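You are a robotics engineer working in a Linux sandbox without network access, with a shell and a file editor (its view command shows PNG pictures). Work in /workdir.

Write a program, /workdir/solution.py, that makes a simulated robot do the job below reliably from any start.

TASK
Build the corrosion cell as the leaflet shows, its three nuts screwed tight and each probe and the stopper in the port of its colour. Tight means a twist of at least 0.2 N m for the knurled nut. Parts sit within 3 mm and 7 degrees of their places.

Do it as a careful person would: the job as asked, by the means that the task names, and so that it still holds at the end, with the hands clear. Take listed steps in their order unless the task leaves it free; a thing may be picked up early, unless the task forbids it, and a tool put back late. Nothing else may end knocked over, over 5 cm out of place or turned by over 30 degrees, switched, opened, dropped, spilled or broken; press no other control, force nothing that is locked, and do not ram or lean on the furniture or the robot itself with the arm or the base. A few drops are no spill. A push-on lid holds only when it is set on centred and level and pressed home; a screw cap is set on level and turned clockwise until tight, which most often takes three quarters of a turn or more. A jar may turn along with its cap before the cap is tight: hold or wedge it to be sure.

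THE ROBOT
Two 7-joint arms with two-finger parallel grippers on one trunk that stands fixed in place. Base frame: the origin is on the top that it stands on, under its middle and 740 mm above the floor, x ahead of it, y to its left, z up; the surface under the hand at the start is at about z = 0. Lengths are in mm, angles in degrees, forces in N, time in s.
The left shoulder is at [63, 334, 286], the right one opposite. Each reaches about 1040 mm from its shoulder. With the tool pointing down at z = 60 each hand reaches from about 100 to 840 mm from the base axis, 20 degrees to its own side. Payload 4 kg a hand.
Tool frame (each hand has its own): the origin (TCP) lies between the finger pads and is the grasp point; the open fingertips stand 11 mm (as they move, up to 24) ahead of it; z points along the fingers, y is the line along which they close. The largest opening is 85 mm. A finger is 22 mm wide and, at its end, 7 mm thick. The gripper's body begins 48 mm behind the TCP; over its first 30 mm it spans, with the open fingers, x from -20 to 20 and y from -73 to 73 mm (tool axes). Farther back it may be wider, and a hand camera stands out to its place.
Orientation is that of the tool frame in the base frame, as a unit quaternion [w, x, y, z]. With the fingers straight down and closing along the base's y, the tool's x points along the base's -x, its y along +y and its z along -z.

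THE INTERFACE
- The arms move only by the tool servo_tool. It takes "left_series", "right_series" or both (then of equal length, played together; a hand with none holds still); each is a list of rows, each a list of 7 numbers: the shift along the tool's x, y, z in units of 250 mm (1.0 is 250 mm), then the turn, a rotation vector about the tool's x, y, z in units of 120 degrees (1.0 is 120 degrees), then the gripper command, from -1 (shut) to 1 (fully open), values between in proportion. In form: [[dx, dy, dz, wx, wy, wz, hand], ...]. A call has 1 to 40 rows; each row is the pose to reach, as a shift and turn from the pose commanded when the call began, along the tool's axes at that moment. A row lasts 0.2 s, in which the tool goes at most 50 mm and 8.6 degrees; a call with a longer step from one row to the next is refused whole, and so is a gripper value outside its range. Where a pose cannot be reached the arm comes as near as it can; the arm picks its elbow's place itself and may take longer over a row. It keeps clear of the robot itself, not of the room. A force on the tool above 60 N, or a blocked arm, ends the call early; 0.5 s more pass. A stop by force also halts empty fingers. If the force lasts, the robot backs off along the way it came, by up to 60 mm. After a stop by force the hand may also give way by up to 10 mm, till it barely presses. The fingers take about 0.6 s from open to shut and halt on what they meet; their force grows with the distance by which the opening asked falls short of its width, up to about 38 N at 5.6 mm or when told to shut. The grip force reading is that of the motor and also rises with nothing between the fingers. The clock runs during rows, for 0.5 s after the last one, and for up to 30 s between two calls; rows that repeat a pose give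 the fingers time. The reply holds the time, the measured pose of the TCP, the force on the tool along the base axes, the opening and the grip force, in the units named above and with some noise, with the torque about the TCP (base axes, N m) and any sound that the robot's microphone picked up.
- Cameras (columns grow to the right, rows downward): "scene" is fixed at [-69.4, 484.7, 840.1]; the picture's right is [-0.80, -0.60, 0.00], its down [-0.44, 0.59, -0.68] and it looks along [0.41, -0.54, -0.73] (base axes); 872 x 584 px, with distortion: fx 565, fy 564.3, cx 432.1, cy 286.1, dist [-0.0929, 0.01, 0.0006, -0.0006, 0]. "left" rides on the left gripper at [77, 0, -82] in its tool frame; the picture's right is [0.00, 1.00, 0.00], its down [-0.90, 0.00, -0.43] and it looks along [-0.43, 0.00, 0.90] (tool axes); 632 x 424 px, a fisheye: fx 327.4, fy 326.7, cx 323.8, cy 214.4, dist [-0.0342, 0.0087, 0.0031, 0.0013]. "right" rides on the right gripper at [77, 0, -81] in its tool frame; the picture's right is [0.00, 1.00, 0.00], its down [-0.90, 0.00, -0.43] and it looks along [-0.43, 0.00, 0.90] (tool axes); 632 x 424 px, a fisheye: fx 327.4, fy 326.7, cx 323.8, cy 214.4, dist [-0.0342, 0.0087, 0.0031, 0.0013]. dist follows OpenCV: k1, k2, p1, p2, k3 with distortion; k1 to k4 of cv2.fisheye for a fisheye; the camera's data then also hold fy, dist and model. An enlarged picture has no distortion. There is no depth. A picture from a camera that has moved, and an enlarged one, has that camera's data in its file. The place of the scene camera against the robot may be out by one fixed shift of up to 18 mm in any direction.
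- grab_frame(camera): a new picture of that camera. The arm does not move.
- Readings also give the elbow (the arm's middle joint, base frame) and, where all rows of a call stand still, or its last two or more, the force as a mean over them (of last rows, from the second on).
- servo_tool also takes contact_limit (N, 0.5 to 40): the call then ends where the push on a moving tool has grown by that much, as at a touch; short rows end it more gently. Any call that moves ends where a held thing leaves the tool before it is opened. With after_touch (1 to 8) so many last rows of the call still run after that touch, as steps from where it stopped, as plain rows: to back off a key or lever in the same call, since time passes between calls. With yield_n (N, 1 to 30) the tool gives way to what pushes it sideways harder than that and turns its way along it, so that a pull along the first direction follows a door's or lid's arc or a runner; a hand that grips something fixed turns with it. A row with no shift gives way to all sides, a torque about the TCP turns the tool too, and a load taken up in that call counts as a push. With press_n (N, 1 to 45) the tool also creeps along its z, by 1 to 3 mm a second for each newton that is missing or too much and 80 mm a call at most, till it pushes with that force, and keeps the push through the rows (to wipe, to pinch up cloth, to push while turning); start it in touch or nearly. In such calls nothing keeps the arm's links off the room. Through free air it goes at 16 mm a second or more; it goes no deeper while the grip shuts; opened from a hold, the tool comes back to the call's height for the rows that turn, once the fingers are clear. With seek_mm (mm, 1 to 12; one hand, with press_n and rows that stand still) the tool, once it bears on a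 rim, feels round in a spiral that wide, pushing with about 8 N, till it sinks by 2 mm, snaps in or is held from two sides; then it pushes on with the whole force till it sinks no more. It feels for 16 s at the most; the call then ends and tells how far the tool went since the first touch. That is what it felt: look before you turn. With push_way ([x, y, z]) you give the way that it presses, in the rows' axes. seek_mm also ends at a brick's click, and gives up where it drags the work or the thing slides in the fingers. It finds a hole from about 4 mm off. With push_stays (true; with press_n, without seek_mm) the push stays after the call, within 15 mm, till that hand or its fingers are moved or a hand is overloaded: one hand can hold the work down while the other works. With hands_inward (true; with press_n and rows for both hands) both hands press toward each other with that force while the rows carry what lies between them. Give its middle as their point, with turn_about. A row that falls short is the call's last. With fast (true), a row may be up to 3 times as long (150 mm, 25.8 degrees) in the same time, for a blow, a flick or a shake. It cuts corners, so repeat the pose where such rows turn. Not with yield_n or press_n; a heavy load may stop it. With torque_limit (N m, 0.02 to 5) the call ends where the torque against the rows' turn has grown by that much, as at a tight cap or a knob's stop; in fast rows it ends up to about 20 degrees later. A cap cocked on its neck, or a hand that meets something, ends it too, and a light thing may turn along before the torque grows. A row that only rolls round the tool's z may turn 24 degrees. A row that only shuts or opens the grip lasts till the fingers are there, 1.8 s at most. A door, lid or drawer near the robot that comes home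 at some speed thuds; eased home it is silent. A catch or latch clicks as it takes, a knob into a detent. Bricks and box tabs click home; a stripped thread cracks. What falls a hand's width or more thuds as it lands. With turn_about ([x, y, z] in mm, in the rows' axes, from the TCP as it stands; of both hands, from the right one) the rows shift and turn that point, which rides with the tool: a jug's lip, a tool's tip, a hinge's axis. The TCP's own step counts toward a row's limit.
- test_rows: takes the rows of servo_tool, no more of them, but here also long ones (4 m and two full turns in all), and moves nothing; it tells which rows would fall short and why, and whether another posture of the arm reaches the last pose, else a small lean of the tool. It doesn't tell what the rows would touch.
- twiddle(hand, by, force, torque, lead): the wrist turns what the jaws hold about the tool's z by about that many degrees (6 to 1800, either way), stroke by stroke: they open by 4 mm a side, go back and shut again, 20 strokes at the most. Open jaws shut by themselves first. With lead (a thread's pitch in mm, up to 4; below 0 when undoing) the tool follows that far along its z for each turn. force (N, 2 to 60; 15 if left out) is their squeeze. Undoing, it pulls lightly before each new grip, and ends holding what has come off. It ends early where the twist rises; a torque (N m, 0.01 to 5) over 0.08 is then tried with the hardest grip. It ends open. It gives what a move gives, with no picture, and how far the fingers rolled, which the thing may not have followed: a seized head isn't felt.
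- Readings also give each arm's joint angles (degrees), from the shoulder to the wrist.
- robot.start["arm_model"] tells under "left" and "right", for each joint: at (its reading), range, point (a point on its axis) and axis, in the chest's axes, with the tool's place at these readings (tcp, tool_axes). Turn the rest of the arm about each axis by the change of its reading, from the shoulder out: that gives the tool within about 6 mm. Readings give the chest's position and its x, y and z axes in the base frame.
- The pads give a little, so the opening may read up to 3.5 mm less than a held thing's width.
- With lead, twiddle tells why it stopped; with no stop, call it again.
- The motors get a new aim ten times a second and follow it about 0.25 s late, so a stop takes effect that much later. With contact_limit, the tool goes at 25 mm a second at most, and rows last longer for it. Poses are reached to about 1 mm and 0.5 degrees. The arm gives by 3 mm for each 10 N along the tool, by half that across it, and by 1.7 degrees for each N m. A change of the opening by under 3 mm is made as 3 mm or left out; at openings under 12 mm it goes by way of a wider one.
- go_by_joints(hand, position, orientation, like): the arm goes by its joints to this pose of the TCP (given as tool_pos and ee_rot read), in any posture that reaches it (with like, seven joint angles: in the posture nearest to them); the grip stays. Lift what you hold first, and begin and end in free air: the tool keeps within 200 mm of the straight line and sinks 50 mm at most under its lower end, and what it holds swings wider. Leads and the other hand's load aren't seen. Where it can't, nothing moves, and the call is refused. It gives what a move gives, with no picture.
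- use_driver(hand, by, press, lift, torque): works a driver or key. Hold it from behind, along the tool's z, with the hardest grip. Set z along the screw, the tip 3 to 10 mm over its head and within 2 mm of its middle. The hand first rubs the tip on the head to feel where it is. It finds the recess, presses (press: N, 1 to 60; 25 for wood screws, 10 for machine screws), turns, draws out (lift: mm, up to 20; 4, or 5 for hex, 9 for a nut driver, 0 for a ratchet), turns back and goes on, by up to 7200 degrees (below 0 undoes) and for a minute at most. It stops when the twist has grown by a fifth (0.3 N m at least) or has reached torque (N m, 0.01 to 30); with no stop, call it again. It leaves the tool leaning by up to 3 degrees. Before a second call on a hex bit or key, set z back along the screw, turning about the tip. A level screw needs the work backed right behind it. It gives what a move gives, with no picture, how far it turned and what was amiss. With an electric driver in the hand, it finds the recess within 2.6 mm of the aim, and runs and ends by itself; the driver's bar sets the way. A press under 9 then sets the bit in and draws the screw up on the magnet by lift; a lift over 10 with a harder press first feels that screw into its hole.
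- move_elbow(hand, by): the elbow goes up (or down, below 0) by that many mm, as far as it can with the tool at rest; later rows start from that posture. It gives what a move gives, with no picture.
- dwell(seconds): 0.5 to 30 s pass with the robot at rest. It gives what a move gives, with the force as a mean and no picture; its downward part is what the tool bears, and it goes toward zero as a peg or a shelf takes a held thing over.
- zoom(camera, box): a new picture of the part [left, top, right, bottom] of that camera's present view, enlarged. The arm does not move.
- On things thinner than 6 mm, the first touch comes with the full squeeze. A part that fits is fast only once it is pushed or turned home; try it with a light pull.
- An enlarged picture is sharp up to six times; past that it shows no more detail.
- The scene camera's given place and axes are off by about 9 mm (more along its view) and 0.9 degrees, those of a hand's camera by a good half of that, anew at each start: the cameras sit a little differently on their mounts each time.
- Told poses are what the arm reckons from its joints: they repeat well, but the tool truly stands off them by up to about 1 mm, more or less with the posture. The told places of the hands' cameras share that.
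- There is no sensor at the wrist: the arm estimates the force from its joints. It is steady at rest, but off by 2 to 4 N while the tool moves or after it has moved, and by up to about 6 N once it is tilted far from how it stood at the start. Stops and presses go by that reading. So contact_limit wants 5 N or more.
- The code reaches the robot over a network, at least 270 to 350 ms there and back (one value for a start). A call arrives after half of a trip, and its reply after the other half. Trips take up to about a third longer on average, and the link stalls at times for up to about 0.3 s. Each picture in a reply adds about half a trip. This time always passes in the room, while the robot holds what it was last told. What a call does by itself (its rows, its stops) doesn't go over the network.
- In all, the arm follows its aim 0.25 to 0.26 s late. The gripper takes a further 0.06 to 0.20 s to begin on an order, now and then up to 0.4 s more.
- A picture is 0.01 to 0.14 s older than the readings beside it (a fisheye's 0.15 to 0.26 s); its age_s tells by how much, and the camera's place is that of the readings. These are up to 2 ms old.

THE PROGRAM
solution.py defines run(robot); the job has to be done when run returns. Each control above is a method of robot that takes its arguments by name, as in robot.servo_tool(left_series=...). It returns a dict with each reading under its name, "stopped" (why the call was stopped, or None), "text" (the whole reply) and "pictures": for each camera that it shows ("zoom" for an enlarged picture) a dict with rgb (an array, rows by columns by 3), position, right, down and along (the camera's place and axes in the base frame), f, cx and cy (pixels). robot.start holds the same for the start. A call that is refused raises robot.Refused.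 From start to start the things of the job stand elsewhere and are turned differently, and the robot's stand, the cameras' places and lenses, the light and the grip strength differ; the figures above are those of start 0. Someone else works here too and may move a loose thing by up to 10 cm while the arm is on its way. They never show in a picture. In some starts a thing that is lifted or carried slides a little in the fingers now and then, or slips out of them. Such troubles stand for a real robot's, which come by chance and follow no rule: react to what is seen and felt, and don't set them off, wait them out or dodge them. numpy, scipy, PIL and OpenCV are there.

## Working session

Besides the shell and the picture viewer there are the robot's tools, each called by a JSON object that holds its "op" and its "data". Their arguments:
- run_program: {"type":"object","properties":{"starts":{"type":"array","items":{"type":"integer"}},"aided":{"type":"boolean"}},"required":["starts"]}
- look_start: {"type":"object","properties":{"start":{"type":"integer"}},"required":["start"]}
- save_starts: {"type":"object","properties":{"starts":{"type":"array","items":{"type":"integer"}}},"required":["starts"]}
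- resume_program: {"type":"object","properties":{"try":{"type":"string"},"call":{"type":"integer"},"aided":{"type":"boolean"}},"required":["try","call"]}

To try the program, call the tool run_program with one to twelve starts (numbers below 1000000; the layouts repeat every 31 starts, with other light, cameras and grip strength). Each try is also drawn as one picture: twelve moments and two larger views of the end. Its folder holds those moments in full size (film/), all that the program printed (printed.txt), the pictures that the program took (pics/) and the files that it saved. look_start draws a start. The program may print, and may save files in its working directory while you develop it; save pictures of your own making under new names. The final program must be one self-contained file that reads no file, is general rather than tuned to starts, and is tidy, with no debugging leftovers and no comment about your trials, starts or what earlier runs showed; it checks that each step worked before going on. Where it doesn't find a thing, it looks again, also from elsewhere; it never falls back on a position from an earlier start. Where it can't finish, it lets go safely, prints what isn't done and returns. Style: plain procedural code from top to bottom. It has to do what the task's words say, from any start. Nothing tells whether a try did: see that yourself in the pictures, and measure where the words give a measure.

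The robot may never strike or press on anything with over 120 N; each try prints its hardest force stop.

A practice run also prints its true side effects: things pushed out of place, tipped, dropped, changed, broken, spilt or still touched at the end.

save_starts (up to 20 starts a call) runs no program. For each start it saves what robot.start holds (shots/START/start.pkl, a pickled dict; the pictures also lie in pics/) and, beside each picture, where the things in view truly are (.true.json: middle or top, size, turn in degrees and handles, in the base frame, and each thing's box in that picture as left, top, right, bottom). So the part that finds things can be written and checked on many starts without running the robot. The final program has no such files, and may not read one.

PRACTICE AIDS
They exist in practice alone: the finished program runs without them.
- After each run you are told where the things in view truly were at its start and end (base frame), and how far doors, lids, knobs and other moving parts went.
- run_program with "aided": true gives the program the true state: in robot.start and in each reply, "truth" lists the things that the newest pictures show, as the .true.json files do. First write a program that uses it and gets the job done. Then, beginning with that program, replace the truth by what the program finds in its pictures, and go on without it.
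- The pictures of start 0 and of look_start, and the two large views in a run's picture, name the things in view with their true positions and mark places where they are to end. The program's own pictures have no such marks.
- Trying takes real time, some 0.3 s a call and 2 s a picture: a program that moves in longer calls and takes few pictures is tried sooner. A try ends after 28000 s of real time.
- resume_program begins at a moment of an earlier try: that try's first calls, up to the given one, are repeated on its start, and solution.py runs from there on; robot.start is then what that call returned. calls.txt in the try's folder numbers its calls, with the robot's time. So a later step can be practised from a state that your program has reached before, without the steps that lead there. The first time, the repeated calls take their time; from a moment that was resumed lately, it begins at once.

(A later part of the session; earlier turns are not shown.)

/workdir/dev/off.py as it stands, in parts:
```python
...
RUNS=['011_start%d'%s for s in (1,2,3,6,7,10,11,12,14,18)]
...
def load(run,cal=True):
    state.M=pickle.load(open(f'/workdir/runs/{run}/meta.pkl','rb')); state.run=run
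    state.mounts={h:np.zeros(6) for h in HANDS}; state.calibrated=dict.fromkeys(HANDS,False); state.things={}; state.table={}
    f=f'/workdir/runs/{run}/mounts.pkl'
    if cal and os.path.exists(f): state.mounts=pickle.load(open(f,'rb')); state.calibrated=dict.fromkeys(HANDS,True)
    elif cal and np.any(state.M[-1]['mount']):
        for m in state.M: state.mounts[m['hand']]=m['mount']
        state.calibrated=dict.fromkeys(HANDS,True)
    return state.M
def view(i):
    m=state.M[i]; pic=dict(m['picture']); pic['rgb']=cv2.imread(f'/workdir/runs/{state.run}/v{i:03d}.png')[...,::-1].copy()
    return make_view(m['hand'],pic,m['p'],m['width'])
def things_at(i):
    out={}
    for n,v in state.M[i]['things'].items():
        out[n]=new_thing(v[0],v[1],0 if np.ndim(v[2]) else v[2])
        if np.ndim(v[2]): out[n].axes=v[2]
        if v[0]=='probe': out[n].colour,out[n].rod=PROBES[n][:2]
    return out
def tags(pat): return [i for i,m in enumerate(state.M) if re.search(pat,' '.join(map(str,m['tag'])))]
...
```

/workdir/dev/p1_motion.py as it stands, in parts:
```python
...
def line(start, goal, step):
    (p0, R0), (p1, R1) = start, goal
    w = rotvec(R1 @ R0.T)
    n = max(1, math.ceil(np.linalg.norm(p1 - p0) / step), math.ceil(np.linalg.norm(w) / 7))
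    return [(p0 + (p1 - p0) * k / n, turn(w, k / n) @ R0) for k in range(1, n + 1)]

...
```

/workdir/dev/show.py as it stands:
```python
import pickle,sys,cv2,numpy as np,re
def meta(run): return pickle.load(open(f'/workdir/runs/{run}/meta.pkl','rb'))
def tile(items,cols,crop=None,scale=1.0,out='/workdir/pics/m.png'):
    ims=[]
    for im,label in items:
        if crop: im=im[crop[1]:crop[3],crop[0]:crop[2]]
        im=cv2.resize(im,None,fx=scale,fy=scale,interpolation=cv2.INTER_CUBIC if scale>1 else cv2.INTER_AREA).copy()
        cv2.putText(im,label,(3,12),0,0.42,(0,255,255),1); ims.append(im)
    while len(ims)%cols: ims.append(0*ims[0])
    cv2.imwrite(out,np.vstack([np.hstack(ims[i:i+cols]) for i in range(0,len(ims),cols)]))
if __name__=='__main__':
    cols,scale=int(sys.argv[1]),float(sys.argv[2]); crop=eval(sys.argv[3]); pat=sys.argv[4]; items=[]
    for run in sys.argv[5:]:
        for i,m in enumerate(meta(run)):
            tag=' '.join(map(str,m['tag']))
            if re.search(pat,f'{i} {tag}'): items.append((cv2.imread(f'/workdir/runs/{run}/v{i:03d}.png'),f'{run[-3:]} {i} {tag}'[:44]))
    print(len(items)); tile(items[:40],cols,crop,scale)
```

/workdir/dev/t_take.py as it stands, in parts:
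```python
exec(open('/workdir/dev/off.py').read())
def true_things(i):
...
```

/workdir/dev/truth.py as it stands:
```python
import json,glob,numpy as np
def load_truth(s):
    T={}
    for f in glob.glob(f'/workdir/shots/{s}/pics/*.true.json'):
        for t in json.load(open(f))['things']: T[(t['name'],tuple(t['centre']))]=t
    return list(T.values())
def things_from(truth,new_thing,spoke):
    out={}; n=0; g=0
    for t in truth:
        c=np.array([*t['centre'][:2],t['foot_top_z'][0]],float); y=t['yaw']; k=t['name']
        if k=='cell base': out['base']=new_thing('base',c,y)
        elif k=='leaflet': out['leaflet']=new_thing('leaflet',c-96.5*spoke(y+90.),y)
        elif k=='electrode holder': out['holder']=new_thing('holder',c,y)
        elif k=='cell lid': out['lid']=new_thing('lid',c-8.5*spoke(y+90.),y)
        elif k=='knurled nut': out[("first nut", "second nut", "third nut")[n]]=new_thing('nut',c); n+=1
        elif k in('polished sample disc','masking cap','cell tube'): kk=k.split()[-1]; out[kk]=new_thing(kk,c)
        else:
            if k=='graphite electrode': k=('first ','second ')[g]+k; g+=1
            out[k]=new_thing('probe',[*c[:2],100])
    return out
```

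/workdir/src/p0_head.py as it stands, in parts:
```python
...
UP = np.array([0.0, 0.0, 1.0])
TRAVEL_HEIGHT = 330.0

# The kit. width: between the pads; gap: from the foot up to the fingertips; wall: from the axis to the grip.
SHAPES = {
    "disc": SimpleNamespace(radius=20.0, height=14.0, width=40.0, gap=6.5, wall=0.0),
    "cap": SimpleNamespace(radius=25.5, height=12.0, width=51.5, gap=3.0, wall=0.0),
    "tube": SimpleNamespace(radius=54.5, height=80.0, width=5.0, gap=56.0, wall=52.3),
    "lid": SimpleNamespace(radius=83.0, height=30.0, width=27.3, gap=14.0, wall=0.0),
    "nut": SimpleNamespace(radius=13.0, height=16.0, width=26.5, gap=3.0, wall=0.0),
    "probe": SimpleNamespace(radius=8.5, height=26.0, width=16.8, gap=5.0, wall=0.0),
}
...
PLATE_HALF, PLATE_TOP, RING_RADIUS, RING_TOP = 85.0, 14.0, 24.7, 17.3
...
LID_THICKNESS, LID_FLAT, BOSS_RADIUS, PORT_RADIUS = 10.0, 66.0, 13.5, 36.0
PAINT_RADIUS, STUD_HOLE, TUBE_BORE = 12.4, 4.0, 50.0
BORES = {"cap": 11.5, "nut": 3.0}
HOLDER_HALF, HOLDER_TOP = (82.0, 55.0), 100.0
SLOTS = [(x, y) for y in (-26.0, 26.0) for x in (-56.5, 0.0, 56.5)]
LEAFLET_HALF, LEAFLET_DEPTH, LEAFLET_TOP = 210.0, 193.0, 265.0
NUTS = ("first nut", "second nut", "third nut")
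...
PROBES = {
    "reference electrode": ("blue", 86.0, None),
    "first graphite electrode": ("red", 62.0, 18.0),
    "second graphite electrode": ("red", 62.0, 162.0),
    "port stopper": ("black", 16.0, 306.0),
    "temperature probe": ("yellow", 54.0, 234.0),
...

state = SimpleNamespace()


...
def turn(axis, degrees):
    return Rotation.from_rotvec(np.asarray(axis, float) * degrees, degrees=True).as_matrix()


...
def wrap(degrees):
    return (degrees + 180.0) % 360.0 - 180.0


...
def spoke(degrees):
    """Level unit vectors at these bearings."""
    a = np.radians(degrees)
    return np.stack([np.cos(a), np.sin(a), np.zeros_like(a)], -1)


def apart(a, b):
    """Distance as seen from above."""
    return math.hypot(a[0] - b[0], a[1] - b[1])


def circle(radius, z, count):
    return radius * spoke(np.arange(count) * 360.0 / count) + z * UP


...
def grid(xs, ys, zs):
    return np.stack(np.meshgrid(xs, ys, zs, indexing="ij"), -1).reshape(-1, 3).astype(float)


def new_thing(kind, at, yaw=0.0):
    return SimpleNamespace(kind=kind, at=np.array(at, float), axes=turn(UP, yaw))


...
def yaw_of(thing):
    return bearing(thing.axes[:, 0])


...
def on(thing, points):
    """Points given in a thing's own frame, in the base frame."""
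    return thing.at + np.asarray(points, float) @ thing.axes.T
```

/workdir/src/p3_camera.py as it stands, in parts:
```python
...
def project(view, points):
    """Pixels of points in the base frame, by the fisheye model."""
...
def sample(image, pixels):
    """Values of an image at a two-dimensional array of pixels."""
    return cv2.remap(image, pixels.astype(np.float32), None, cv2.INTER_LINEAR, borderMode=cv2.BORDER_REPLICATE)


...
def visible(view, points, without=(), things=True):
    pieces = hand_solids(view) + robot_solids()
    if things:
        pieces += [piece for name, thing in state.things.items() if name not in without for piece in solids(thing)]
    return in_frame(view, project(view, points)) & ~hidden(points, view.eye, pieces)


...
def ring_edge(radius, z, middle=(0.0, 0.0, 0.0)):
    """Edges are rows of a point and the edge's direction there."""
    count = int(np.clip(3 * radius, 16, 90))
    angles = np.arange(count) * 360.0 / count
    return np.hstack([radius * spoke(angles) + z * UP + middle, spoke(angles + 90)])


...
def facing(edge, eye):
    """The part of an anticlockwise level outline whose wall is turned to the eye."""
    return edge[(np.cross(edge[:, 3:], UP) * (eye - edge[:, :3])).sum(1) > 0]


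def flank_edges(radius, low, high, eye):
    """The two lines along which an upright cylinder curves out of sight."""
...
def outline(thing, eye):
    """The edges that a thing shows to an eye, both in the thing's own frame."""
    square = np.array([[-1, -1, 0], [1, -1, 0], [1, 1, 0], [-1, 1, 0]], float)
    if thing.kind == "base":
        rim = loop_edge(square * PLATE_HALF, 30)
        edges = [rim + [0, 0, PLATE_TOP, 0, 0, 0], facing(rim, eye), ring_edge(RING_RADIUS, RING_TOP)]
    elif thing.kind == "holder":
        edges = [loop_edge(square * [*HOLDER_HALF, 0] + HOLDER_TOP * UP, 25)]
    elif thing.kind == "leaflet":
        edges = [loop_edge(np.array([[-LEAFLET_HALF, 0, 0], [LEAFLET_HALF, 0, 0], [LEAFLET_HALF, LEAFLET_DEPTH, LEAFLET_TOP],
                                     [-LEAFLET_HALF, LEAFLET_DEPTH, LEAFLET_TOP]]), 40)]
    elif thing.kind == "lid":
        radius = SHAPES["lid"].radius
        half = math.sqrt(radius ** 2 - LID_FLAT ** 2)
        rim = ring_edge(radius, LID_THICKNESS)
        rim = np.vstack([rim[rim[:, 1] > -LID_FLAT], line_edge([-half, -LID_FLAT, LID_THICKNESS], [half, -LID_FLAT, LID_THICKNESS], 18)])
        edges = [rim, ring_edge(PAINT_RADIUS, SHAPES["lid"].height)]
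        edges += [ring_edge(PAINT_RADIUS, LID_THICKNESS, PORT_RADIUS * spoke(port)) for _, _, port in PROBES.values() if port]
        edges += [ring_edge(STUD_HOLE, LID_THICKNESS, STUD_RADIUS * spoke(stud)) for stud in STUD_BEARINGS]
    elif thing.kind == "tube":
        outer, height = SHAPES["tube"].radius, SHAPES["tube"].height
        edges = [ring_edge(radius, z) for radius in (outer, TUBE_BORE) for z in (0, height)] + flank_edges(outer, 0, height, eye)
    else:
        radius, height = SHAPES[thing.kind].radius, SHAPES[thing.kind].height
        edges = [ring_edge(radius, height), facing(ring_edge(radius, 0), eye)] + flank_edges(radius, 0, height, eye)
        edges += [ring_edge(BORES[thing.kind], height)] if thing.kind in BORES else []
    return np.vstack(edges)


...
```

View /workdir/pics/m.png

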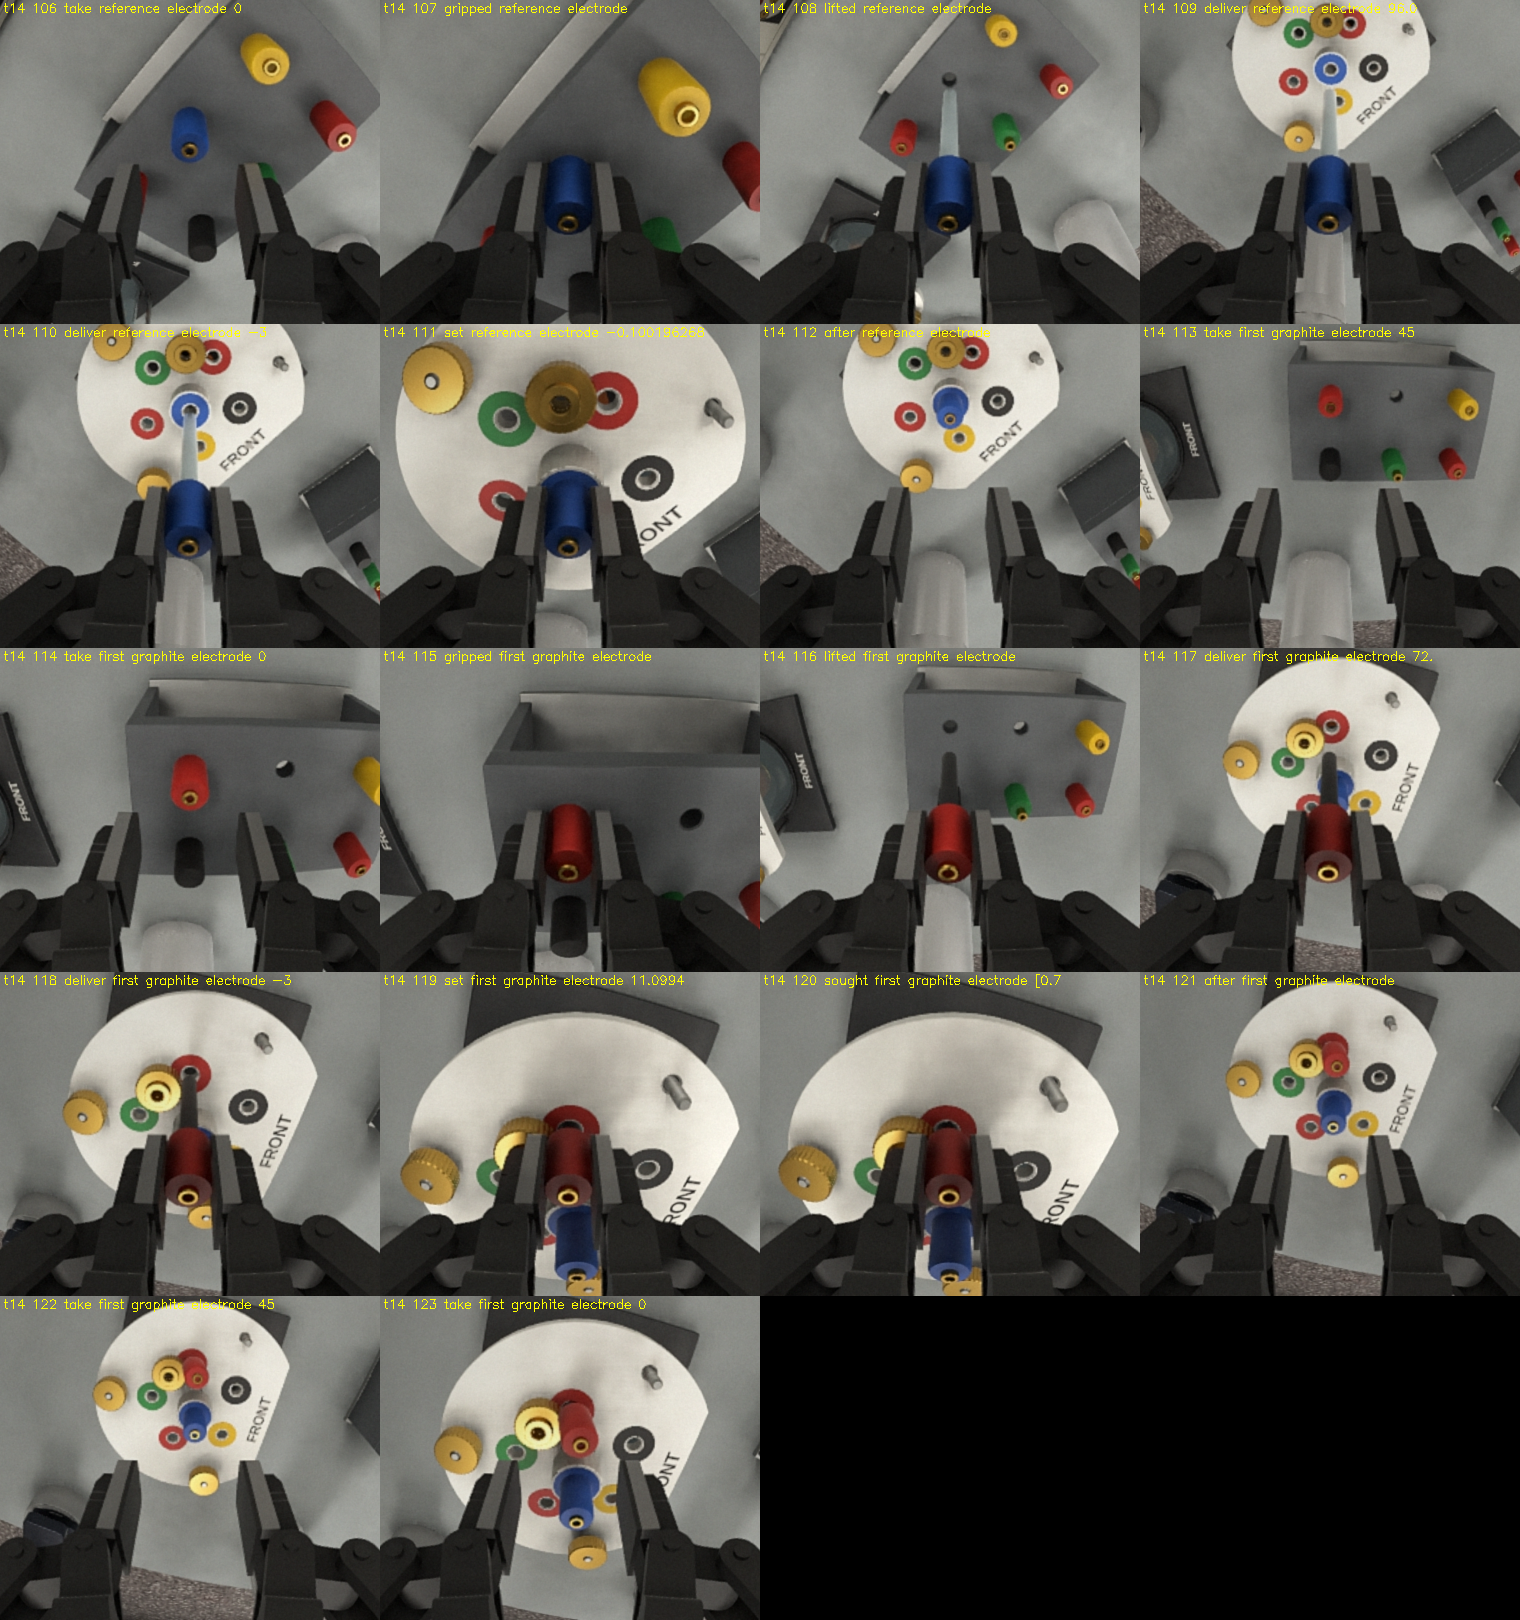

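```bash
cd /workdir && for r in 1 2 3 6 7 10 11 12 14 18; do echo "== $r: carries $(grep -c '^## .* lifted' runs/011_start$r/log.txt)"; awk '/^## .* lifted/{n++} /^## .* (gripped)/{g=$4" "$5} /left the tool/{print "  SLIP carry",n,g,$2,$4,$5,$6} /MOVED/{print "  ",n,$0} /SHIFT/{print "  ",n,$0}' runs/011_start$r/log.txt | cut -c1-130 | head -14; done; cat runs/011_start10/printed.txt | head -20; ls runs/011_start10 | grep -v '^v[0-9]'
```

```text
== 1: carries 15
== 2: carries 16
== 3: carries 15
   2 ## 291 282 MOVED tube [152.0, -1.0, 0.0] [127.0, -77.0, 0.0]
   2 ## 297 289 SHIFT tube [152.0, -1.0, 0.0] [127.0, -77.0, 0.0]
== 6: carries 2
  SLIP carry 2 gripped cap go_by [359.7, 520.2, 362.5]
== 7: carries 16
   2 ## 296 291 MOVED cap [291.0, 446.0, 0.0] [249.0, 520.0, 0.0]
   2 ## 302 297 SHIFT cap [291.0, 446.0, 0.0] [249.0, 520.0, 0.0]
  SLIP carry 4 gripped tube go_by [230.9, 140.4, 333.1]
   4 ## 413 455 SHIFT tube [58.7, 136.8, 109.5] [152.0, 219.0, 0.0]
   5 ## 446 508 SHIFT tube [340.2, 171.7, 150.0] [341.0, 171.0, 147.0]
  SLIP carry 6 gripped lid go_by [525.6, 428.6, 334.1]
   6 ## 540 666 SHIFT lid [529.4, 444.6, 110.1] [539.1, 441.4, 0.0]
== 10: carries 16
  SLIP carry 1 gripped disc servo [370.3, -240.2, 87.6]
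  SLIP carry 2 gripped disc servo [368.9, -239.1, 98.3]
   7 ## 524 628 SHIFT lid [278.7, -41.1, 170.8] [278.3, -41.5, 161.0]
   8 ## 744 1063 MOVED third nut [453.0, -212.0, 0.0] [470.0, -145.0, 0.0]
   8 ## 750 1070 SHIFT third nut [453.0, -212.0, 0.0] [470.0, -145.0, 0.0]
== 11: carries 16
  SLIP carry 1 gripped disc go_by [412.1, -58.8, 331.1]
   1 ## 200 190 SHIFT disc [276.6, 563.8, 109.4] [408.0, -64.0, 0.0]
   9 ## 832 1212 SHIFT second nut [390.7, -161.4, 109.8] [391.0, -162.0, 107.0]
   10 ## 1148 1799 SHIFT third nut [240.1, 142.1, 131.2] [240.0, 143.0, 127.0]
== 12: carries 13
== 14: carries 21
   10 ## 1505 2600 SHIFT first graphite electrode [310.3, -97.5, 104.0] [310.0, -96.0, 114.0]
   11 ## 1564 2701 SHIFT first graphite electrode [310.3, -97.5, 104.0] [310.0, -96.0, 114.0]
   12 ## 1624 2800 SHIFT first graphite electrode [310.5, -97.6, 104.0] [310.0, -96.0, 114.0]
   13 ## 1684 2901 SHIFT first graphite electrode [310.9, -97.6, 104.0] [310.0, -96.0, 114.0]
   14 ## 1740 2988 SHIFT first graphite electrode [307.0, -96.5, 104.0] [310.0, -95.0, 104.0]
   15 ## 1808 3092 SHIFT second graphite electrode [245.1, -104.6, 104.0] [242.0, -104.0, 114.0]
   16 ## 1880 3226 SHIFT second graphite electrode [240.9, -102.7, 104.0] [242.0, -104.0, 114.0]
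   17 ## 1941 3332 SHIFT second graphite electrode [238.6, -103.4, 104.0] [242.0, -104.0, 113.0]
== 18: carries 16
   1 ## 202 199 SHIFT disc [392.4, 241.4, 10.0] [392.0, 242.0, 6.0]
  SLIP carry 5 gripped lid servo [202.6, 106.6, 111.1]
   14 ## 2041 3168 SHIFT port stopper [342.7, -99.8, 170.1] [343.0, -100.0, 167.0]
calls.txt
film
film.png
log.txt
meta.pkl
mounts.pkl
pics
printed.txt
solution.py
```

```bash
cd /workdir
cat > dev/t_col.py <<'EOF'
exec(open('/workdir/dev/t_take.py').read())
out={}; tabs=[]
for run in RUNS:
    M=load(run); T=things_at(tags('^cal')[0]); state.things=T; tt=[]
    for i in tags('start|survey|cal'):
        v=view(i); g=grid(np.arange(60,480,12),np.arange(-380,440,12),[0]); g=g[visible(v,g)]
        if len(g)<100: continue
        tab=np.median(sample(v.rgb,project(v,g)[None])[0],0); tt.append([v.hand=='left',tab[1],tab[0]/tab[1],tab[2]/tab[1]])
        for n,t in T.items():
            k=t.kind
            if k=='base': sets={'ring':circle(22.8,17.3,20),'plate':np.vstack([circle(42,14,20),circle(76,14,20)])}
            elif k=='holder': sets={'holder':grid([-75,-28,28,75],[-45,0,45],[100])}
            elif k=='leaflet': sets={'leaflet':grid(np.arange(-200,201,20),[0],[0])[:,None]+np.outer(np.arange(.05,1,.1),[0,193,265])}
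            elif k=='lid': sets={'lid':circle(58,10,20)}
            elif k=='cap': sets={'cap':circle(19,12,12)}
            elif k=='nut': sets={'nut':circle(8,16,12)}
            elif k=='disc': sets={'disc':circle(10,14,12)}
            elif k=='tube': sets={'tube':circle(52,40,24)}
            else: sets={t.colour:circle(5,20,12)}
            for kk,p in sets.items():
                p=on(t,p.reshape(-1,3)); ok=visible(v,p,[n])
                if ok.mean()>0.7: out.setdefault(kk,[]).append(np.median(sample(v.rgb,project(v,p[ok])[None])[0],0)/tab)
    tt=np.array(tt); print(run[-3:],[ '%s'%np.r_[np.percentile(tt[tt[:,0]==h,1],[0,100]).round(),tt[tt[:,0]==h,2:].mean(0),tt[tt[:,0]==h,2:].std(0)] for h in (1,0)])
for k,c in out.items():
    c=np.array(c); f=np.c_[c.mean(1),np.log(c[:,0]/c[:,1]),np.log(c[:,2]/c[:,1])]
    print('%8s %3d'%(k,len(c)),*[np.percentile(f[:,j],[2,15,50,85,98]) for j in range(3)])
EOF
python3 dev/t_col.py
```

```text
rt1 ['[149.   167.     0.97   0.99   0.     0.  ]', '[136.   161.     1.01   0.97   0.     0.  ]']
rt2 ['[133.   164.     1.02   0.98   0.     0.  ]', '[116.   157.     1.02   1.01   0.     0.  ]']
rt3 ['[148.   181.     0.95   1.05   0.     0.  ]', '[144.   184.     1.     1.03   0.     0.  ]']
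rt6 ['[162.   185.     0.98   0.98   0.     0.  ]', '[130.   157.     1.01   0.98   0.     0.  ]']
rt7 ['[141.   165.     0.98   1.01   0.     0.  ]', '[113.   132.     0.97   1.02   0.     0.  ]']
t10 ['[124.   148.     1.     0.94   0.     0.  ]', '[130.   155.     0.97   0.95   0.     0.  ]']
t11 ['[130.   152.     0.98   1.01   0.     0.  ]', '[142.   168.     0.97   1.01   0.     0.  ]']
t12 ['[129.   159.     1.01   0.94   0.     0.  ]', '[127.   149.     1.01   0.95   0.     0.  ]']
t14 ['[143.   176.     1.04   0.96   0.     0.  ]', '[123.   156.     0.99   0.96   0.     0.  ]']
t18 ['[170.   199.     1.     0.97   0.     0.  ]', '[155.   191.     0.98   0.96   0.     0.  ]']
    ring 201 [0.47 0.66 0.85 1.07 1.28] [0.06 0.17 0.22 0.24 0.25] [-0.65 -0.62 -0.53 -0.44 -0.31]
   plate 199 [0.39 0.47 0.52 0.56 0.63] [0.02 0.02 0.03 0.04 0.04] [-0.    0.    0.01  0.02  0.03]
     lid 104 [1.33 1.44 1.57 1.64 1.68] [-0.02  0.    0.02  0.03  0.04] [-0.04 -0.03 -0.02  0.    0.03]
     nut 415 [0.41 0.69 0.92 1.39 1.66] [-0.01  0.07  0.24  0.26  0.29] [-0.85 -0.74 -0.68 -0.47 -0.09]
 leaflet  20 [0.92 0.95 1.03 1.08 1.11] [0.03 0.04 0.04 0.05 0.06] [-0.07 -0.07 -0.06 -0.05 -0.04]
    tube 107 [0.72 0.76 0.81 0.85 0.89] [-0.13 -0.12 -0.1  -0.09 -0.07] [0.   0.01 0.02 0.02 0.03]
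     red 180 [0.41 0.47 0.54 0.64 0.72] [0.78 0.94 1.08 1.33 1.42] [-0.29 -0.22 -0.15 -0.1  -0.07]
   green  90 [0.37 0.41 0.45 0.53 0.59] [-0.94 -0.88 -0.73 -0.56 -0.43] [-0.72 -0.69 -0.64 -0.57 -0.5 ]
  yellow  68 [0.63 0.7  0.8  0.91 1.  ] [0.21 0.23 0.24 0.26 0.27] [-1.69 -1.53 -1.24 -1.08 -0.92]
   black 110 [0.2  0.23 0.33 0.42 0.48] [0.01 0.03 0.04 0.05 0.07] [-0.04 -0.02 -0.    0.01  0.03]
    blue  90 [0.44 0.5  0.59 0.7  0.81] [-0.6  -0.53 -0.38 -0.26 -0.17] [0.4  0.46 0.54 0.67 0.7 ]
  holder  61 [0.62 0.68 0.73 0.75 0.78] [-0.01  0.    0.01  0.02  0.04] [0.   0.02 0.03 0.04 0.04]
    disc 110 [0.4  0.53 0.65 0.84 1.69] [-0.01  0.01  0.02  0.03  0.05] [-0.07 -0.05 -0.03 -0.01  0.02]
     cap  90 [0.67 0.79 0.85 0.89 0.91] [0.56 0.63 0.66 0.69 0.71] [-1.03 -0.97 -0.87 -0.75 -0.58]
```

```bash
cd /workdir && python3 - <<'EOF'
import sys
sys.path.insert(0,'dev')
from truth import *
import math
for s in range(20):
    T=load_truth(s); L=[t for t in T if t['name']=='leaflet']; B=[t for t in T if t['name']=='cell base'][0]; H=[t for t in T if t['name']=='electrode holder'][0]
    print(s,L[0]['centre'],L[0]['yaw'],'| base',B['centre'][:2],B['yaw'],'| holder',H['centre'][:2],H['yaw'],'|',sorted({t['name'] for t in T}-{'leaflet','cell base','electrode holder','cell lid','knurled nut','polished sample disc','masking cap','cell tube','graphite electrode','reference electrode','gas tube','port stopper','temperature probe'}))
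EOF
python3 dev/show.py 4 0.6 None 'start' 011_start1 011_start2 011_start3 011_start6 011_start10 011_start11 011_start12 011_start14 011_start18
```

```text
0 [609.0, -209.0, 133.0] -89.0 | base [326.0, -121.0] 25.0 | holder [393.0, -359.0] -78.0 | []
1 [604.0, 85.0, 133.0] -90.0 | base [324.0, 163.0] -23.0 | holder [315.0, -92.0] -59.0 | []
2 [604.0, -65.0, 133.0] -90.0 | base [203.0, 45.0] -90.0 | holder [294.0, -174.0] -118.0 | []
3 [601.0, -324.0, 133.0] -90.0 | base [295.0, -236.0] -72.0 | holder [286.0, -458.0] -80.0 | []
4 [583.0, -253.0, 133.0] -92.0 | base [310.0, -98.0] 94.0 | holder [262.0, -342.0] -75.0 | []
5 [595.0, -74.0, 133.0] -87.0 | base [296.0, 93.0] -89.0 | holder [321.0, -107.0] -87.0 | []
6 [604.0, -15.0, 133.0] -90.0 | base [249.0, 68.0] 154.0 | holder [307.0, -169.0] -109.0 | []
7 [588.0, -28.0, 133.0] -84.0 | base [341.0, 172.0] 155.0 | holder [303.0, -119.0] -76.0 | []
8 [567.0, -136.0, 133.0] -93.0 | base [298.0, -13.0] -85.0 | holder [363.0, -212.0] -94.0 | []
9 [564.0, -104.0, 133.0] -88.0 | base [283.0, -1.0] 177.0 | holder [358.0, -267.0] -94.0 | []
10 [604.0, -115.0, 133.0] -90.0 | base [279.0, -41.0] 176.0 | holder [242.0, -280.0] -71.0 | []
11 [596.0, -20.0, 133.0] -86.0 | base [235.0, 211.0] -66.0 | holder [275.0, -14.0] -112.0 | []
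12 [594.0, -69.0, 133.0] -88.0 | base [306.0, -40.0] -88.0 | holder [279.0, -277.0] -86.0 | []
13 [602.0, -98.0, 133.0] -90.0 | base [376.0, 10.0] 75.0 | holder [386.0, -205.0] -101.0 | []
14 [612.0, -222.0, 133.0] -91.0 | base [277.0, -112.0] 7.0 | holder [337.0, -397.0] -90.0 | []
15 [581.0, -95.0, 133.0] -92.0 | base [212.0, 30.0] 15.0 | holder [220.0, -237.0] -66.0 | []
16 [604.0, -74.0, 133.0] -88.0 | base [299.0, 10.0] -88.0 | holder [345.0, -189.0] -93.0 | []
17 [587.0, -75.0, 133.0] -84.0 | base [308.0, 95.0] -99.0 | holder [319.0, -147.0] -72.0 | []
18 [586.0, -40.0, 133.0] -47.0 | base [338.0, -136.0] 137.0 | holder [480.0, -310.0] -54.0 | []
19 [593.0, -148.0, 133.0] -92.0 | base [208.0, -33.0] 24.0 | holder [416.0, -191.0] -93.0 | []
18
```

View /workdir/pics/m.png

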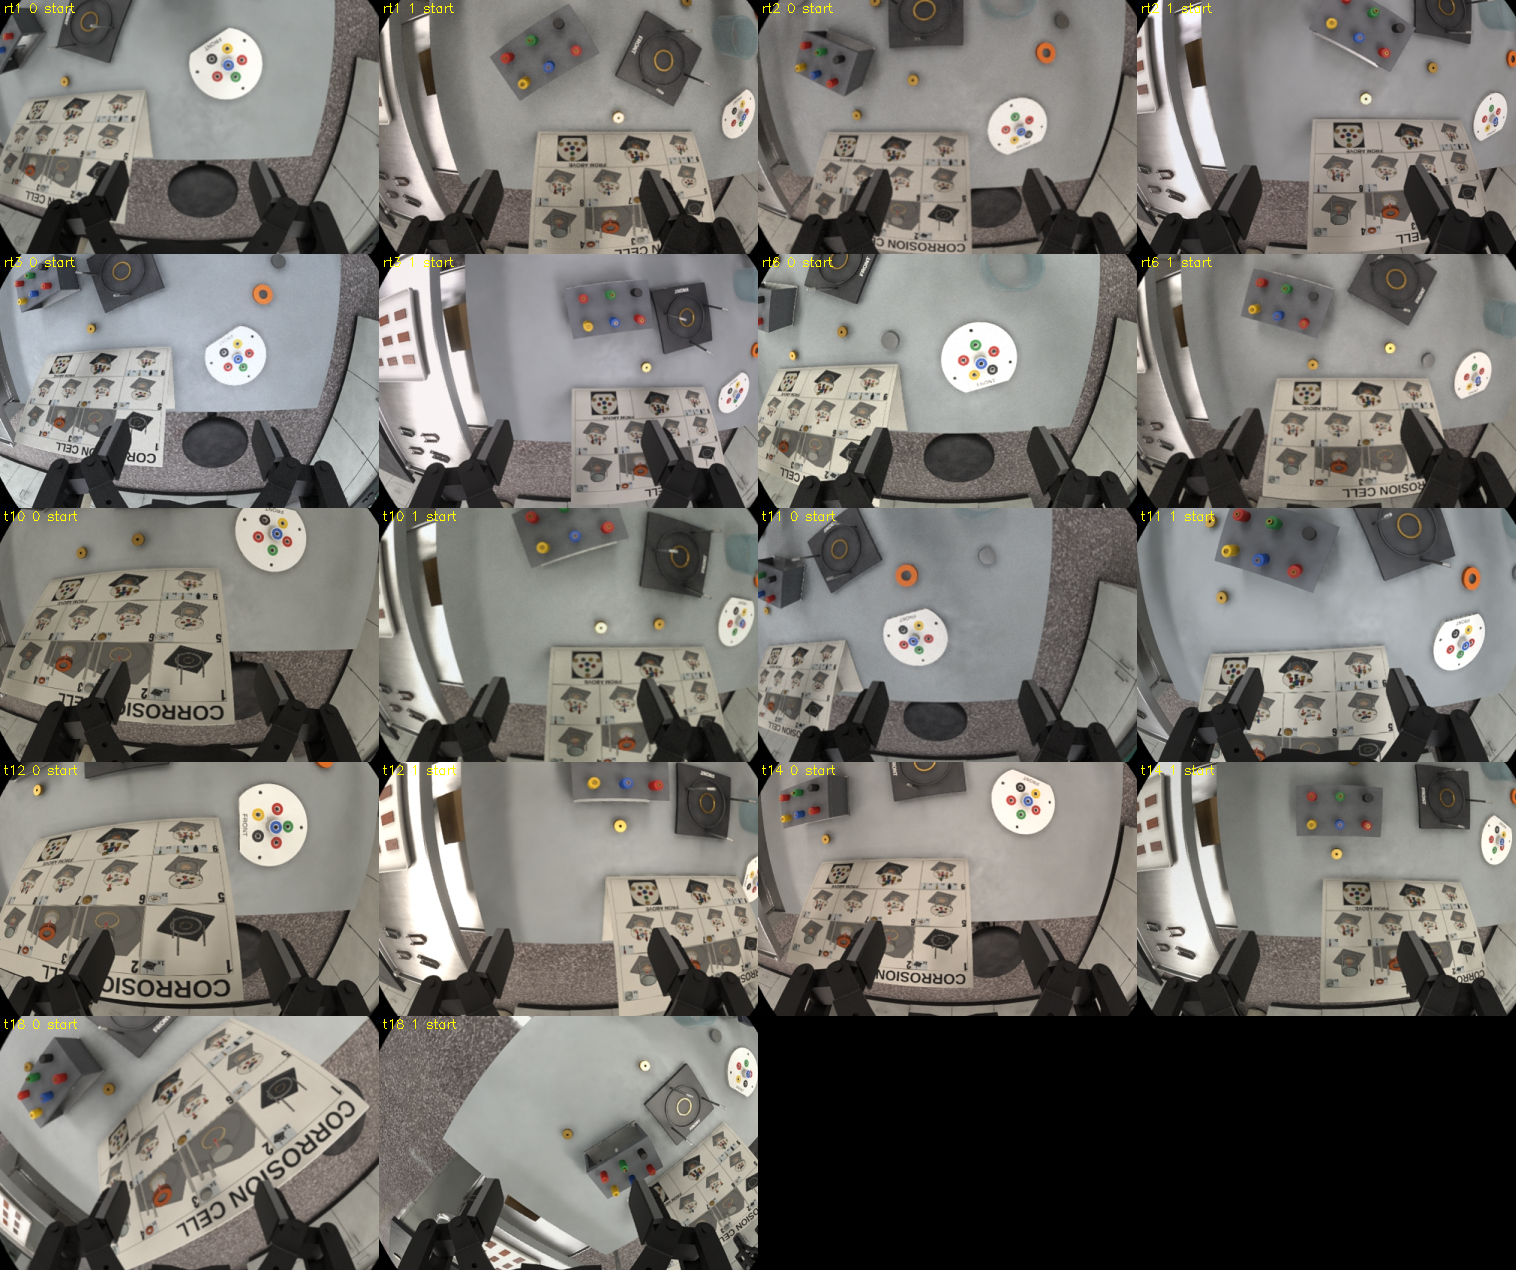

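```bash
cd /workdir && python3 - <<'EOF'
import re
p='src/p0_head.py'; s=open(p).read()
s=s.replace('"disc": SimpleNamespace(radius=20.0,','"disc": SimpleNamespace(radius=19.8,').replace('"cap": SimpleNamespace(radius=25.5,','"cap": SimpleNamespace(radius=25.8,').replace('radius=54.5, height=80.0, width=5.0, gap=56.0, wall=52.3','radius=55.2, height=80.0, width=5.0, gap=56.0, wall=52.6').replace('"nut": SimpleNamespace(radius=13.0','"nut": SimpleNamespace(radius=12.9').replace('"probe": SimpleNamespace(radius=8.5','"probe": SimpleNamespace(radius=8.0')
s=s.replace('PAINT_RADIUS, STUD_HOLE, TUBE_BORE = 12.4, 4.0, 50.0\nBORES = {"cap": 11.5, "nut": 3.0}','PAINT_RADIUS, STUD_HOLE, TUBE_BORE, NUT_HUB = 12.4, 3.4, 50.1, 4.5\nBORES = {"cap": 11.9, "nut": 3.0}')
s=s.replace('''state = SimpleNamespace()
''','''# Colours against the table's: middle and spread of log brightness, log red over green and log blue over green.
COLOURS = {
    "plate": ((-0.66, 0.03, 0.01), (0.22, 0.04, 0.04)),
    "white": ((0.45, 0.02, -0.02), (0.15, 0.04, 0.04)),
    "cream": ((0.03, 0.04, -0.06), (0.25, 0.025, 0.02)),
    "teal": ((-0.2, -0.11, 0.02), (0.25, 0.04, 0.035)),
    "brass": ((0.0, 0.2, -0.62), (0.7, 0.15, 0.2)),
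    "orange": ((-0.16, 0.66, -0.87), (0.5, 0.14, 0.25)),
    "red": ((-0.6, 1.1, -0.15), (0.6, 0.35, 0.2)),
    "green": ((-0.8, -0.73, -0.64), (0.6, 0.28, 0.2)),
    "yellow": ((-0.2, 0.24, -1.3), (0.6, 0.12, 0.35)),
    "blue": ((-0.5, -0.38, 0.54), (0.6, 0.22, 0.18)),
    "black": ((-1.25, 0.04, 0.0), (0.35, 0.08, 0.08)),
}

state = SimpleNamespace()
''')
open(p,'w').write(s)
p='src/p3_camera.py'; s=open(p).read()
s=s.replace('''        edges = [ring_edge(radius, height), facing(ring_edge(radius, 0), eye)] + flank_edges(radius, 0, height, eye)
''','''        low = NUT_HUB if thing.kind == "nut" else 0.0
        edges = [ring_edge(radius, height), facing(ring_edge(radius, low), eye)] + flank_edges(radius, low, height, eye)
''')
open(p,'w').write(s)
EOF
cat > src/p4_find.py <<'EOF'
# ---------------------------------------------------------------- finding things by their colours

def tones(view):
    """The picture as log brightness and two log colour ratios, each against the table's."""
    if not hasattr(view, "tones"):
        rgb = cv2.GaussianBlur(view.rgb, (0, 0), 0.8) + 1
        raw = np.log(np.dstack([rgb.mean(2), rgb[..., 0] / rgb[..., 1], rgb[..., 2] / rgb[..., 1]]))
        places = grid(np.arange(60, 480, 12), np.arange(-380, 440, 12), [0])
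        places = places[visible(view, places)]
        if len(places) > 150 or view.hand not in state.table_tone:
            state.table_tone[view.hand] = np.median(sample(raw, project(view, places)[None])[0], axis=0)
        view.tones = raw - state.table_tone[view.hand]
    return view.tones


def likeness(view, colour):
    """How well each pixel matches a colour, from 0 to 1. A mirror is colourless but stands out from the table."""
    if colour == "handle":
        return np.max([likeness(view, paint) for paint, _, _ in PROBES.values()], axis=0)
    tone = tones(view)
    if colour == "mirror":
        level = (64 * tone[..., 0] + 160).clip(0, 255).astype(np.uint8)
        contrast = np.abs(tone[..., 0] - (cv2.medianBlur(level, 71) - 160.0) / 64)
        return np.exp(-0.5 * (((tone[..., 1:] - [0.02, -0.02]) / 0.04) ** 2).sum(2)) * (contrast / 0.2).clip(0, 1)
    middle, spread = np.array(COLOURS[colour], np.float32)
    return np.exp(-0.5 * (((tone - middle) / spread) ** 2).sum(2))


def band(inner, outer, z):
    return np.vstack([circle(radius, z, int(3 * radius) + 6) for radius in np.linspace(inner, outer, 4)])


def template(kind):
    """Where a thing shows a colour (weight above 0) and where it does not: a list of colour, level points, weight."""
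    if kind == "base":
        side = np.linspace(-1, 1, 24)
        plate, rim = grid(side, side, [0]), np.vstack([grid(side, [-1, 1], [0]), grid([-1, 1], side, [0])])
        word = grid(np.arange(-24, 25, 2), [-76, -74, -72], [PLATE_TOP])
        return [("plate", 80 * plate + PLATE_TOP * UP, 0.7), ("plate", 96 * rim + PLATE_TOP * UP, -0.7),
                ("plate", word, -0.15), ("brass", circle(23, RING_TOP, 60), 0.5)]
    if kind == "holder":
        handles = [np.array([x, y, HOLDER_TOP + 18]) for x, y in SLOTS]
        return [("handle", np.vstack([at + band(1, 6, 0) for at in handles]), 1.0),
                ("handle", np.vstack([at + band(22, 26, 0) for at in handles]), -1.0)]
    if kind == "leaflet":
        slope, across = np.array([0, LEAFLET_DEPTH / LEAFLET_TOP, 1]), grid(np.arange(-200, 201, 5), [0], [0])
        beside = grid([-240, -230, -220, 220, 230, 240], [0], [0])
        layers = [("cream", across - [0, 15, 0], -0.3), ("cream", across + (LEAFLET_TOP + 20) * slope, -0.2)]
        for z in (10, LEAFLET_TOP / 2, LEAFLET_TOP - 10):
            layers += [("cream", across + z * slope, 0.4), ("cream", beside + z * slope, -0.2)]
        return layers
    if kind == "lid":
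        ports = [(paint, PORT_RADIUS * spoke(port) + band(7, 11, LID_THICKNESS), 0.1) for paint, _, port in PROBES.values() if port]
        return ports + [("white", band(52, 64, LID_THICKNESS), 0.6), ("white", band(92, 100, LID_THICKNESS), -0.6)]
    if kind == "tube":
        return [("teal", band(48, 56, 40), 1.2), ("teal", band(85, 100, 40), -0.6), ("teal", band(2, 20, 40), -0.6)]
    shape, colour = SHAPES[kind], {"disc": "mirror", "cap": "orange", "nut": "brass"}[kind]
    return [(colour, band(BORES.get(kind, 0) + 2, shape.radius - 3, shape.height), 1.0),
            (colour, band(shape.radius + 9, shape.radius + 16, shape.height), -1.0)]


def colour_map(views, colour, z, without):
    """A plan of the level z: how well each cell matches the colour in the views that show it."""
    cells = grid(MAP_X, MAP_Y, [z]).reshape(len(MAP_X), len(MAP_Y), 3)
    total, weight = np.zeros((2, len(MAP_X), len(MAP_Y)), np.float32)
    for view in views:
        coarse = cells[1::3, 1::3].reshape(-1, 3)
        shown = visible(view, coarse, without) * (400 / np.linalg.norm(coarse - view.eye, axis=1)) ** 3
        shown = cv2.resize(shown.reshape(cells[1::3, 1::3].shape[:2]), total.shape[::-1])
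        total += shown * sample(likeness(view, colour), project(view, cells))
        weight += shown
    return total / (weight + 0.1)


def candidates(kind, views, without, level=0.0, count=4):
    """The places at which the views, laid over each other, look most like a thing of this kind standing at that level."""
    layers, maps = template(kind), {}
    for colour, points, _ in layers:
        if (colour, points[0, 2]) not in maps:
            maps[colour, points[0, 2]] = colour_map(views, colour, level + points[0, 2], without)
    yaws = {"base": np.arange(0, 360, 6), "lid": np.arange(0, 360, 10), "holder": np.arange(0, 180, 5),
            "leaflet": np.arange(-160, -19, 4)}.get(kind, [0])
    scores = np.zeros((len(yaws), len(MAP_X), len(MAP_Y)), np.float32)
    for score, yaw in zip(scores, yaws):
        for colour, points, weight in layers:
            steps = np.rint((points @ turn(UP, yaw).T)[:, :2] / MAP_STEP).astype(int)
            reach = np.abs(steps).max()
            kernel = np.zeros((2 * reach + 1, 2 * reach + 1), np.float32)
            np.add.at(kernel, tuple((steps + reach).T), weight / len(points))
            score += cv2.filter2D(maps[colour, points[0, 2]], -1, kernel, borderType=cv2.BORDER_CONSTANT)
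    best, found = scores.max(0), []
    for _ in range(count):
        i, j = np.unravel_index(best.argmax(), best.shape)
        found.append(new_thing(kind, [MAP_X[i], MAP_Y[j], level], yaws[scores[:, i, j].argmax()]))
        found[-1].score = float(best[i, j])
        best[np.hypot(*np.meshgrid(MAP_X - MAP_X[i], MAP_Y - MAP_Y[j], indexing="ij")) < 1.8 * (SHAPES[kind].radius if kind in SHAPES else 60)] = -1
    return found
EOF
python3 - <<'EOF'
p='/workdir/src/p0_head.py'; s=open(p).read()
s=s.replace('''TRAVEL_HEIGHT = 330.0
''','''TRAVEL_HEIGHT = 330.0
MAP_STEP = 3.0
MAP_X, MAP_Y = np.arange(-150.0, 750.0, MAP_STEP), np.arange(-675.0, 720.0, MAP_STEP)
''')
open(p,'w').write(s)
p='/workdir/dev/off.py'; s=open(p).read()
s=s.replace("state.table={}","state.table_tone={}")
open(p,'w').write(s)
EOF
cat > dev/t_find.py <<'EOF'
exec(open('/workdir/dev/t_take.py').read())
cal=int(sys.argv[1]); kinds=sys.argv[2].split(',')
for run in sys.argv[3:] or RUNS:
    M=load(run,cal); T=things_at(tags('^cal')[0]); vs=[view(i) for i in tags('start|survey')]; t0=time.time(); line=[]
    for k in kinds:
        c=candidates(k,vs,()); names=NUTS if k=='nut' else [k]
        for n,f in zip(names,c):
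            t=min([t for t in T.values() if t.kind==k],key=lambda t:apart(t.at,f.at))
            line.append('%s %.0f%s %.2f'%(k[:4],apart(t.at,f.at),'/%.0f'%wrap(yaw_of(f)-yaw_of(t)) if k in('base','lid','holder','leaflet') else '',f.score)); state.things[n]=f
        line[-1]+='(%.2f)'%c[len(names)].score
    print(run[-2:],' | '.join(line),'%.0fs'%(time.time()-t0),flush=True)
EOF
python3 dev/t_find.py 0 leaflet,base,holder & python3 dev/t_find.py 1 leaflet,base,holder,lid,cap,tube,nut,disc > /tmp/o.txt; wait; cat /tmp/o.txt
```

```text
t1 leaf 5/-2 0.45(0.39) | base 4/-1 0.63(0.11) | hold 5/179 0.40(0.22) 6s
t2 leaf 14/-2 0.44(0.35) | base 4/-0 0.55(0.14) | hold 3/178 0.44(0.19) 6s
t3 leaf 6/-2 0.47(0.43) | base 8/0 0.35(0.09) | hold 4/-180 0.30(0.19) 6s
t6 leaf 86/-6 0.40(0.33) | base 6/2 0.47(0.10) | hold 8/179 0.40(0.16) 5s
t7 leaf 5/0 0.50(0.37) | base 2/1 0.50(0.11) | hold 1/176 0.46(0.20) 5s
10 leaf 75/2 0.49(0.36) | base 7/-2 0.44(0.13) | hold 8/-179 0.38(0.20) 5s
11 leaf 12/-2 0.38(0.30) | base 9/-0 0.48(0.16) | hold 4/-178 0.29(0.17) 5s
12 leaf 72/4 0.41(0.37) | base 9/-2 0.53(0.16) | hold 55/-179 0.38(0.20) 6s
14 leaf 6/-1 0.47(0.33) | base 2/-1 0.53(0.14) | hold 1/-180 0.41(0.20) 6s
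18 leaf 7/-1 0.37(0.29) | base 4/-5 0.48(0.15) | hold 5/179 0.27(0.16) 7s
t1 leaf 5/-2 0.44(0.33) | base 1/-1 0.69(0.12) | hold 5/179 0.46(0.26) | lid 1/4 0.38(0.20) | cap 1 0.35(0.00) | tube 1 0.61(0.12) | nut 1 0.73 | nut 354 0.70 | nut 0 0.46(0.36) | disc 684 0.50(0.47) 10s
t2 leaf 5/-2 0.49(0.36) | base 1/-0 0.63(0.13) | hold 3/-177 0.49(0.23) | lid 2/-4 0.41(0.08) | cap 0 0.66(0.00) | tube 7 0.70(0.16) | nut 2 0.81 | nut 1 0.68 | nut 305 0.63(0.60) | disc 270 0.47(0.43) 10s
t3 leaf 3/-2 0.49(0.38) | base 2/0 0.49(0.10) | hold 2/-180 0.41(0.21) | lid 2/4 0.44(0.07) | cap 1 0.42(0.00) | tube 5 0.67(0.15) | nut 1 0.77 | nut 1 0.69 | nut 2 0.69(0.55) | disc 1 0.68(0.47) 9s
t6 leaf 3/-2 0.49(0.36) | base 1/2 0.62(0.10) | hold 4/179 0.50(0.23) | lid 1/2 0.44(0.13) | cap 1 0.28(0.00) | tube 3 0.57(0.13) | nut 2 0.80 | nut 1 0.77 | nut 318 0.69(0.44) | disc 1 0.59(0.49) 9s
t7 leaf 5/0 0.56(0.40) | base 3/1 0.60(0.10) | hold 2/-179 0.52(0.24) | lid 1/-3 0.48(0.18) | cap 1 0.67(0.00) | tube 9 0.84(0.21) | nut 0 0.78 | nut 3 0.76 | nut 459 0.63(0.60) | disc 1062 0.47(0.42) 10s
10 leaf 7/-2 0.49(0.39) | base 1/-2 0.61(0.14) | hold 1/-179 0.47(0.22) | lid 0/-0 0.53(0.07) | cap 0 0.66(0.00) | tube 7 0.68(0.13) | nut 1 0.76 | nut 3 0.68 | nut 307 0.59(0.54) | disc 5 0.55(0.46) 11s
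11 leaf 6/-2 0.49(0.36) | base 3/-0 0.60(0.16) | hold 2/-178 0.45(0.21) | lid 1/-4 0.48(0.21) | cap 1 0.66(0.00) | tube 5 0.69(0.14) | nut 3 0.77 | nut 1 0.76 | nut 2 0.75(0.66) | disc 710 0.50(0.47) 11s
12 leaf 3/0 0.53(0.37) | base 2/-2 0.68(0.16) | hold 3/-179 0.46(0.23) | lid 1/-3 0.58(0.07) | cap 1 0.64(0.00) | tube 3 0.71(0.16) | nut 2 0.81 | nut 1 0.73 | nut 402 0.56(0.38) | disc 6 0.53(0.47) 10s
14 leaf 3/-1 0.52(0.36) | base 2/-1 0.63(0.14) | hold 1/-180 0.43(0.22) | lid 2/4 0.49(0.06) | cap 2 0.69(0.00) | tube 8 0.68(0.16) | nut 1 0.78 | nut 416 0.70 | nut 2 0.69(0.59) | disc 6 0.68(0.49) 11s
18 leaf 7/-1 0.36(0.31) | base 2/1 0.57(0.15) | hold 1/179 0.42(0.21) | lid 2/1 0.24(0.08) | cap 1 0.34(0.00) | tube 8 0.77(0.17) | nut 1 0.62 | nut 1 0.49 | nut 1 0.47(0.39) | disc 3 0.62(0.49) 11s
```

```bash
cd /workdir && cat > /tmp/a.py <<'EOF'
exec(open('/workdir/dev/t_take.py').read())
ims=[]
for run in ('011_start18','011_start7'):
    M=load(run); T=things_at(tags('^cal')[0]); vs=[view(i) for i in tags('start|survey')]
    for c,z in (('cream',130),('white',10),('orange',12),('brass',16),('mirror',14)):
        if c=='white': state.things={k:T[k] for k in ('leaflet','base','holder')}
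        if c=='orange': state.things['lid']=T['lid']
        m=colour_map(vs,c,z,()); ims.append((cv2.cvtColor((m[::-1,::-1]*255).astype(np.uint8),cv2.COLOR_GRAY2BGR),c))
    ims.append((cv2.resize(vs[3].picture['rgb'][...,::-1],m.shape[::-1]),''))
tile(ims,3)
EOF
python3 /tmp/a.py
```

```text
(no output)
```

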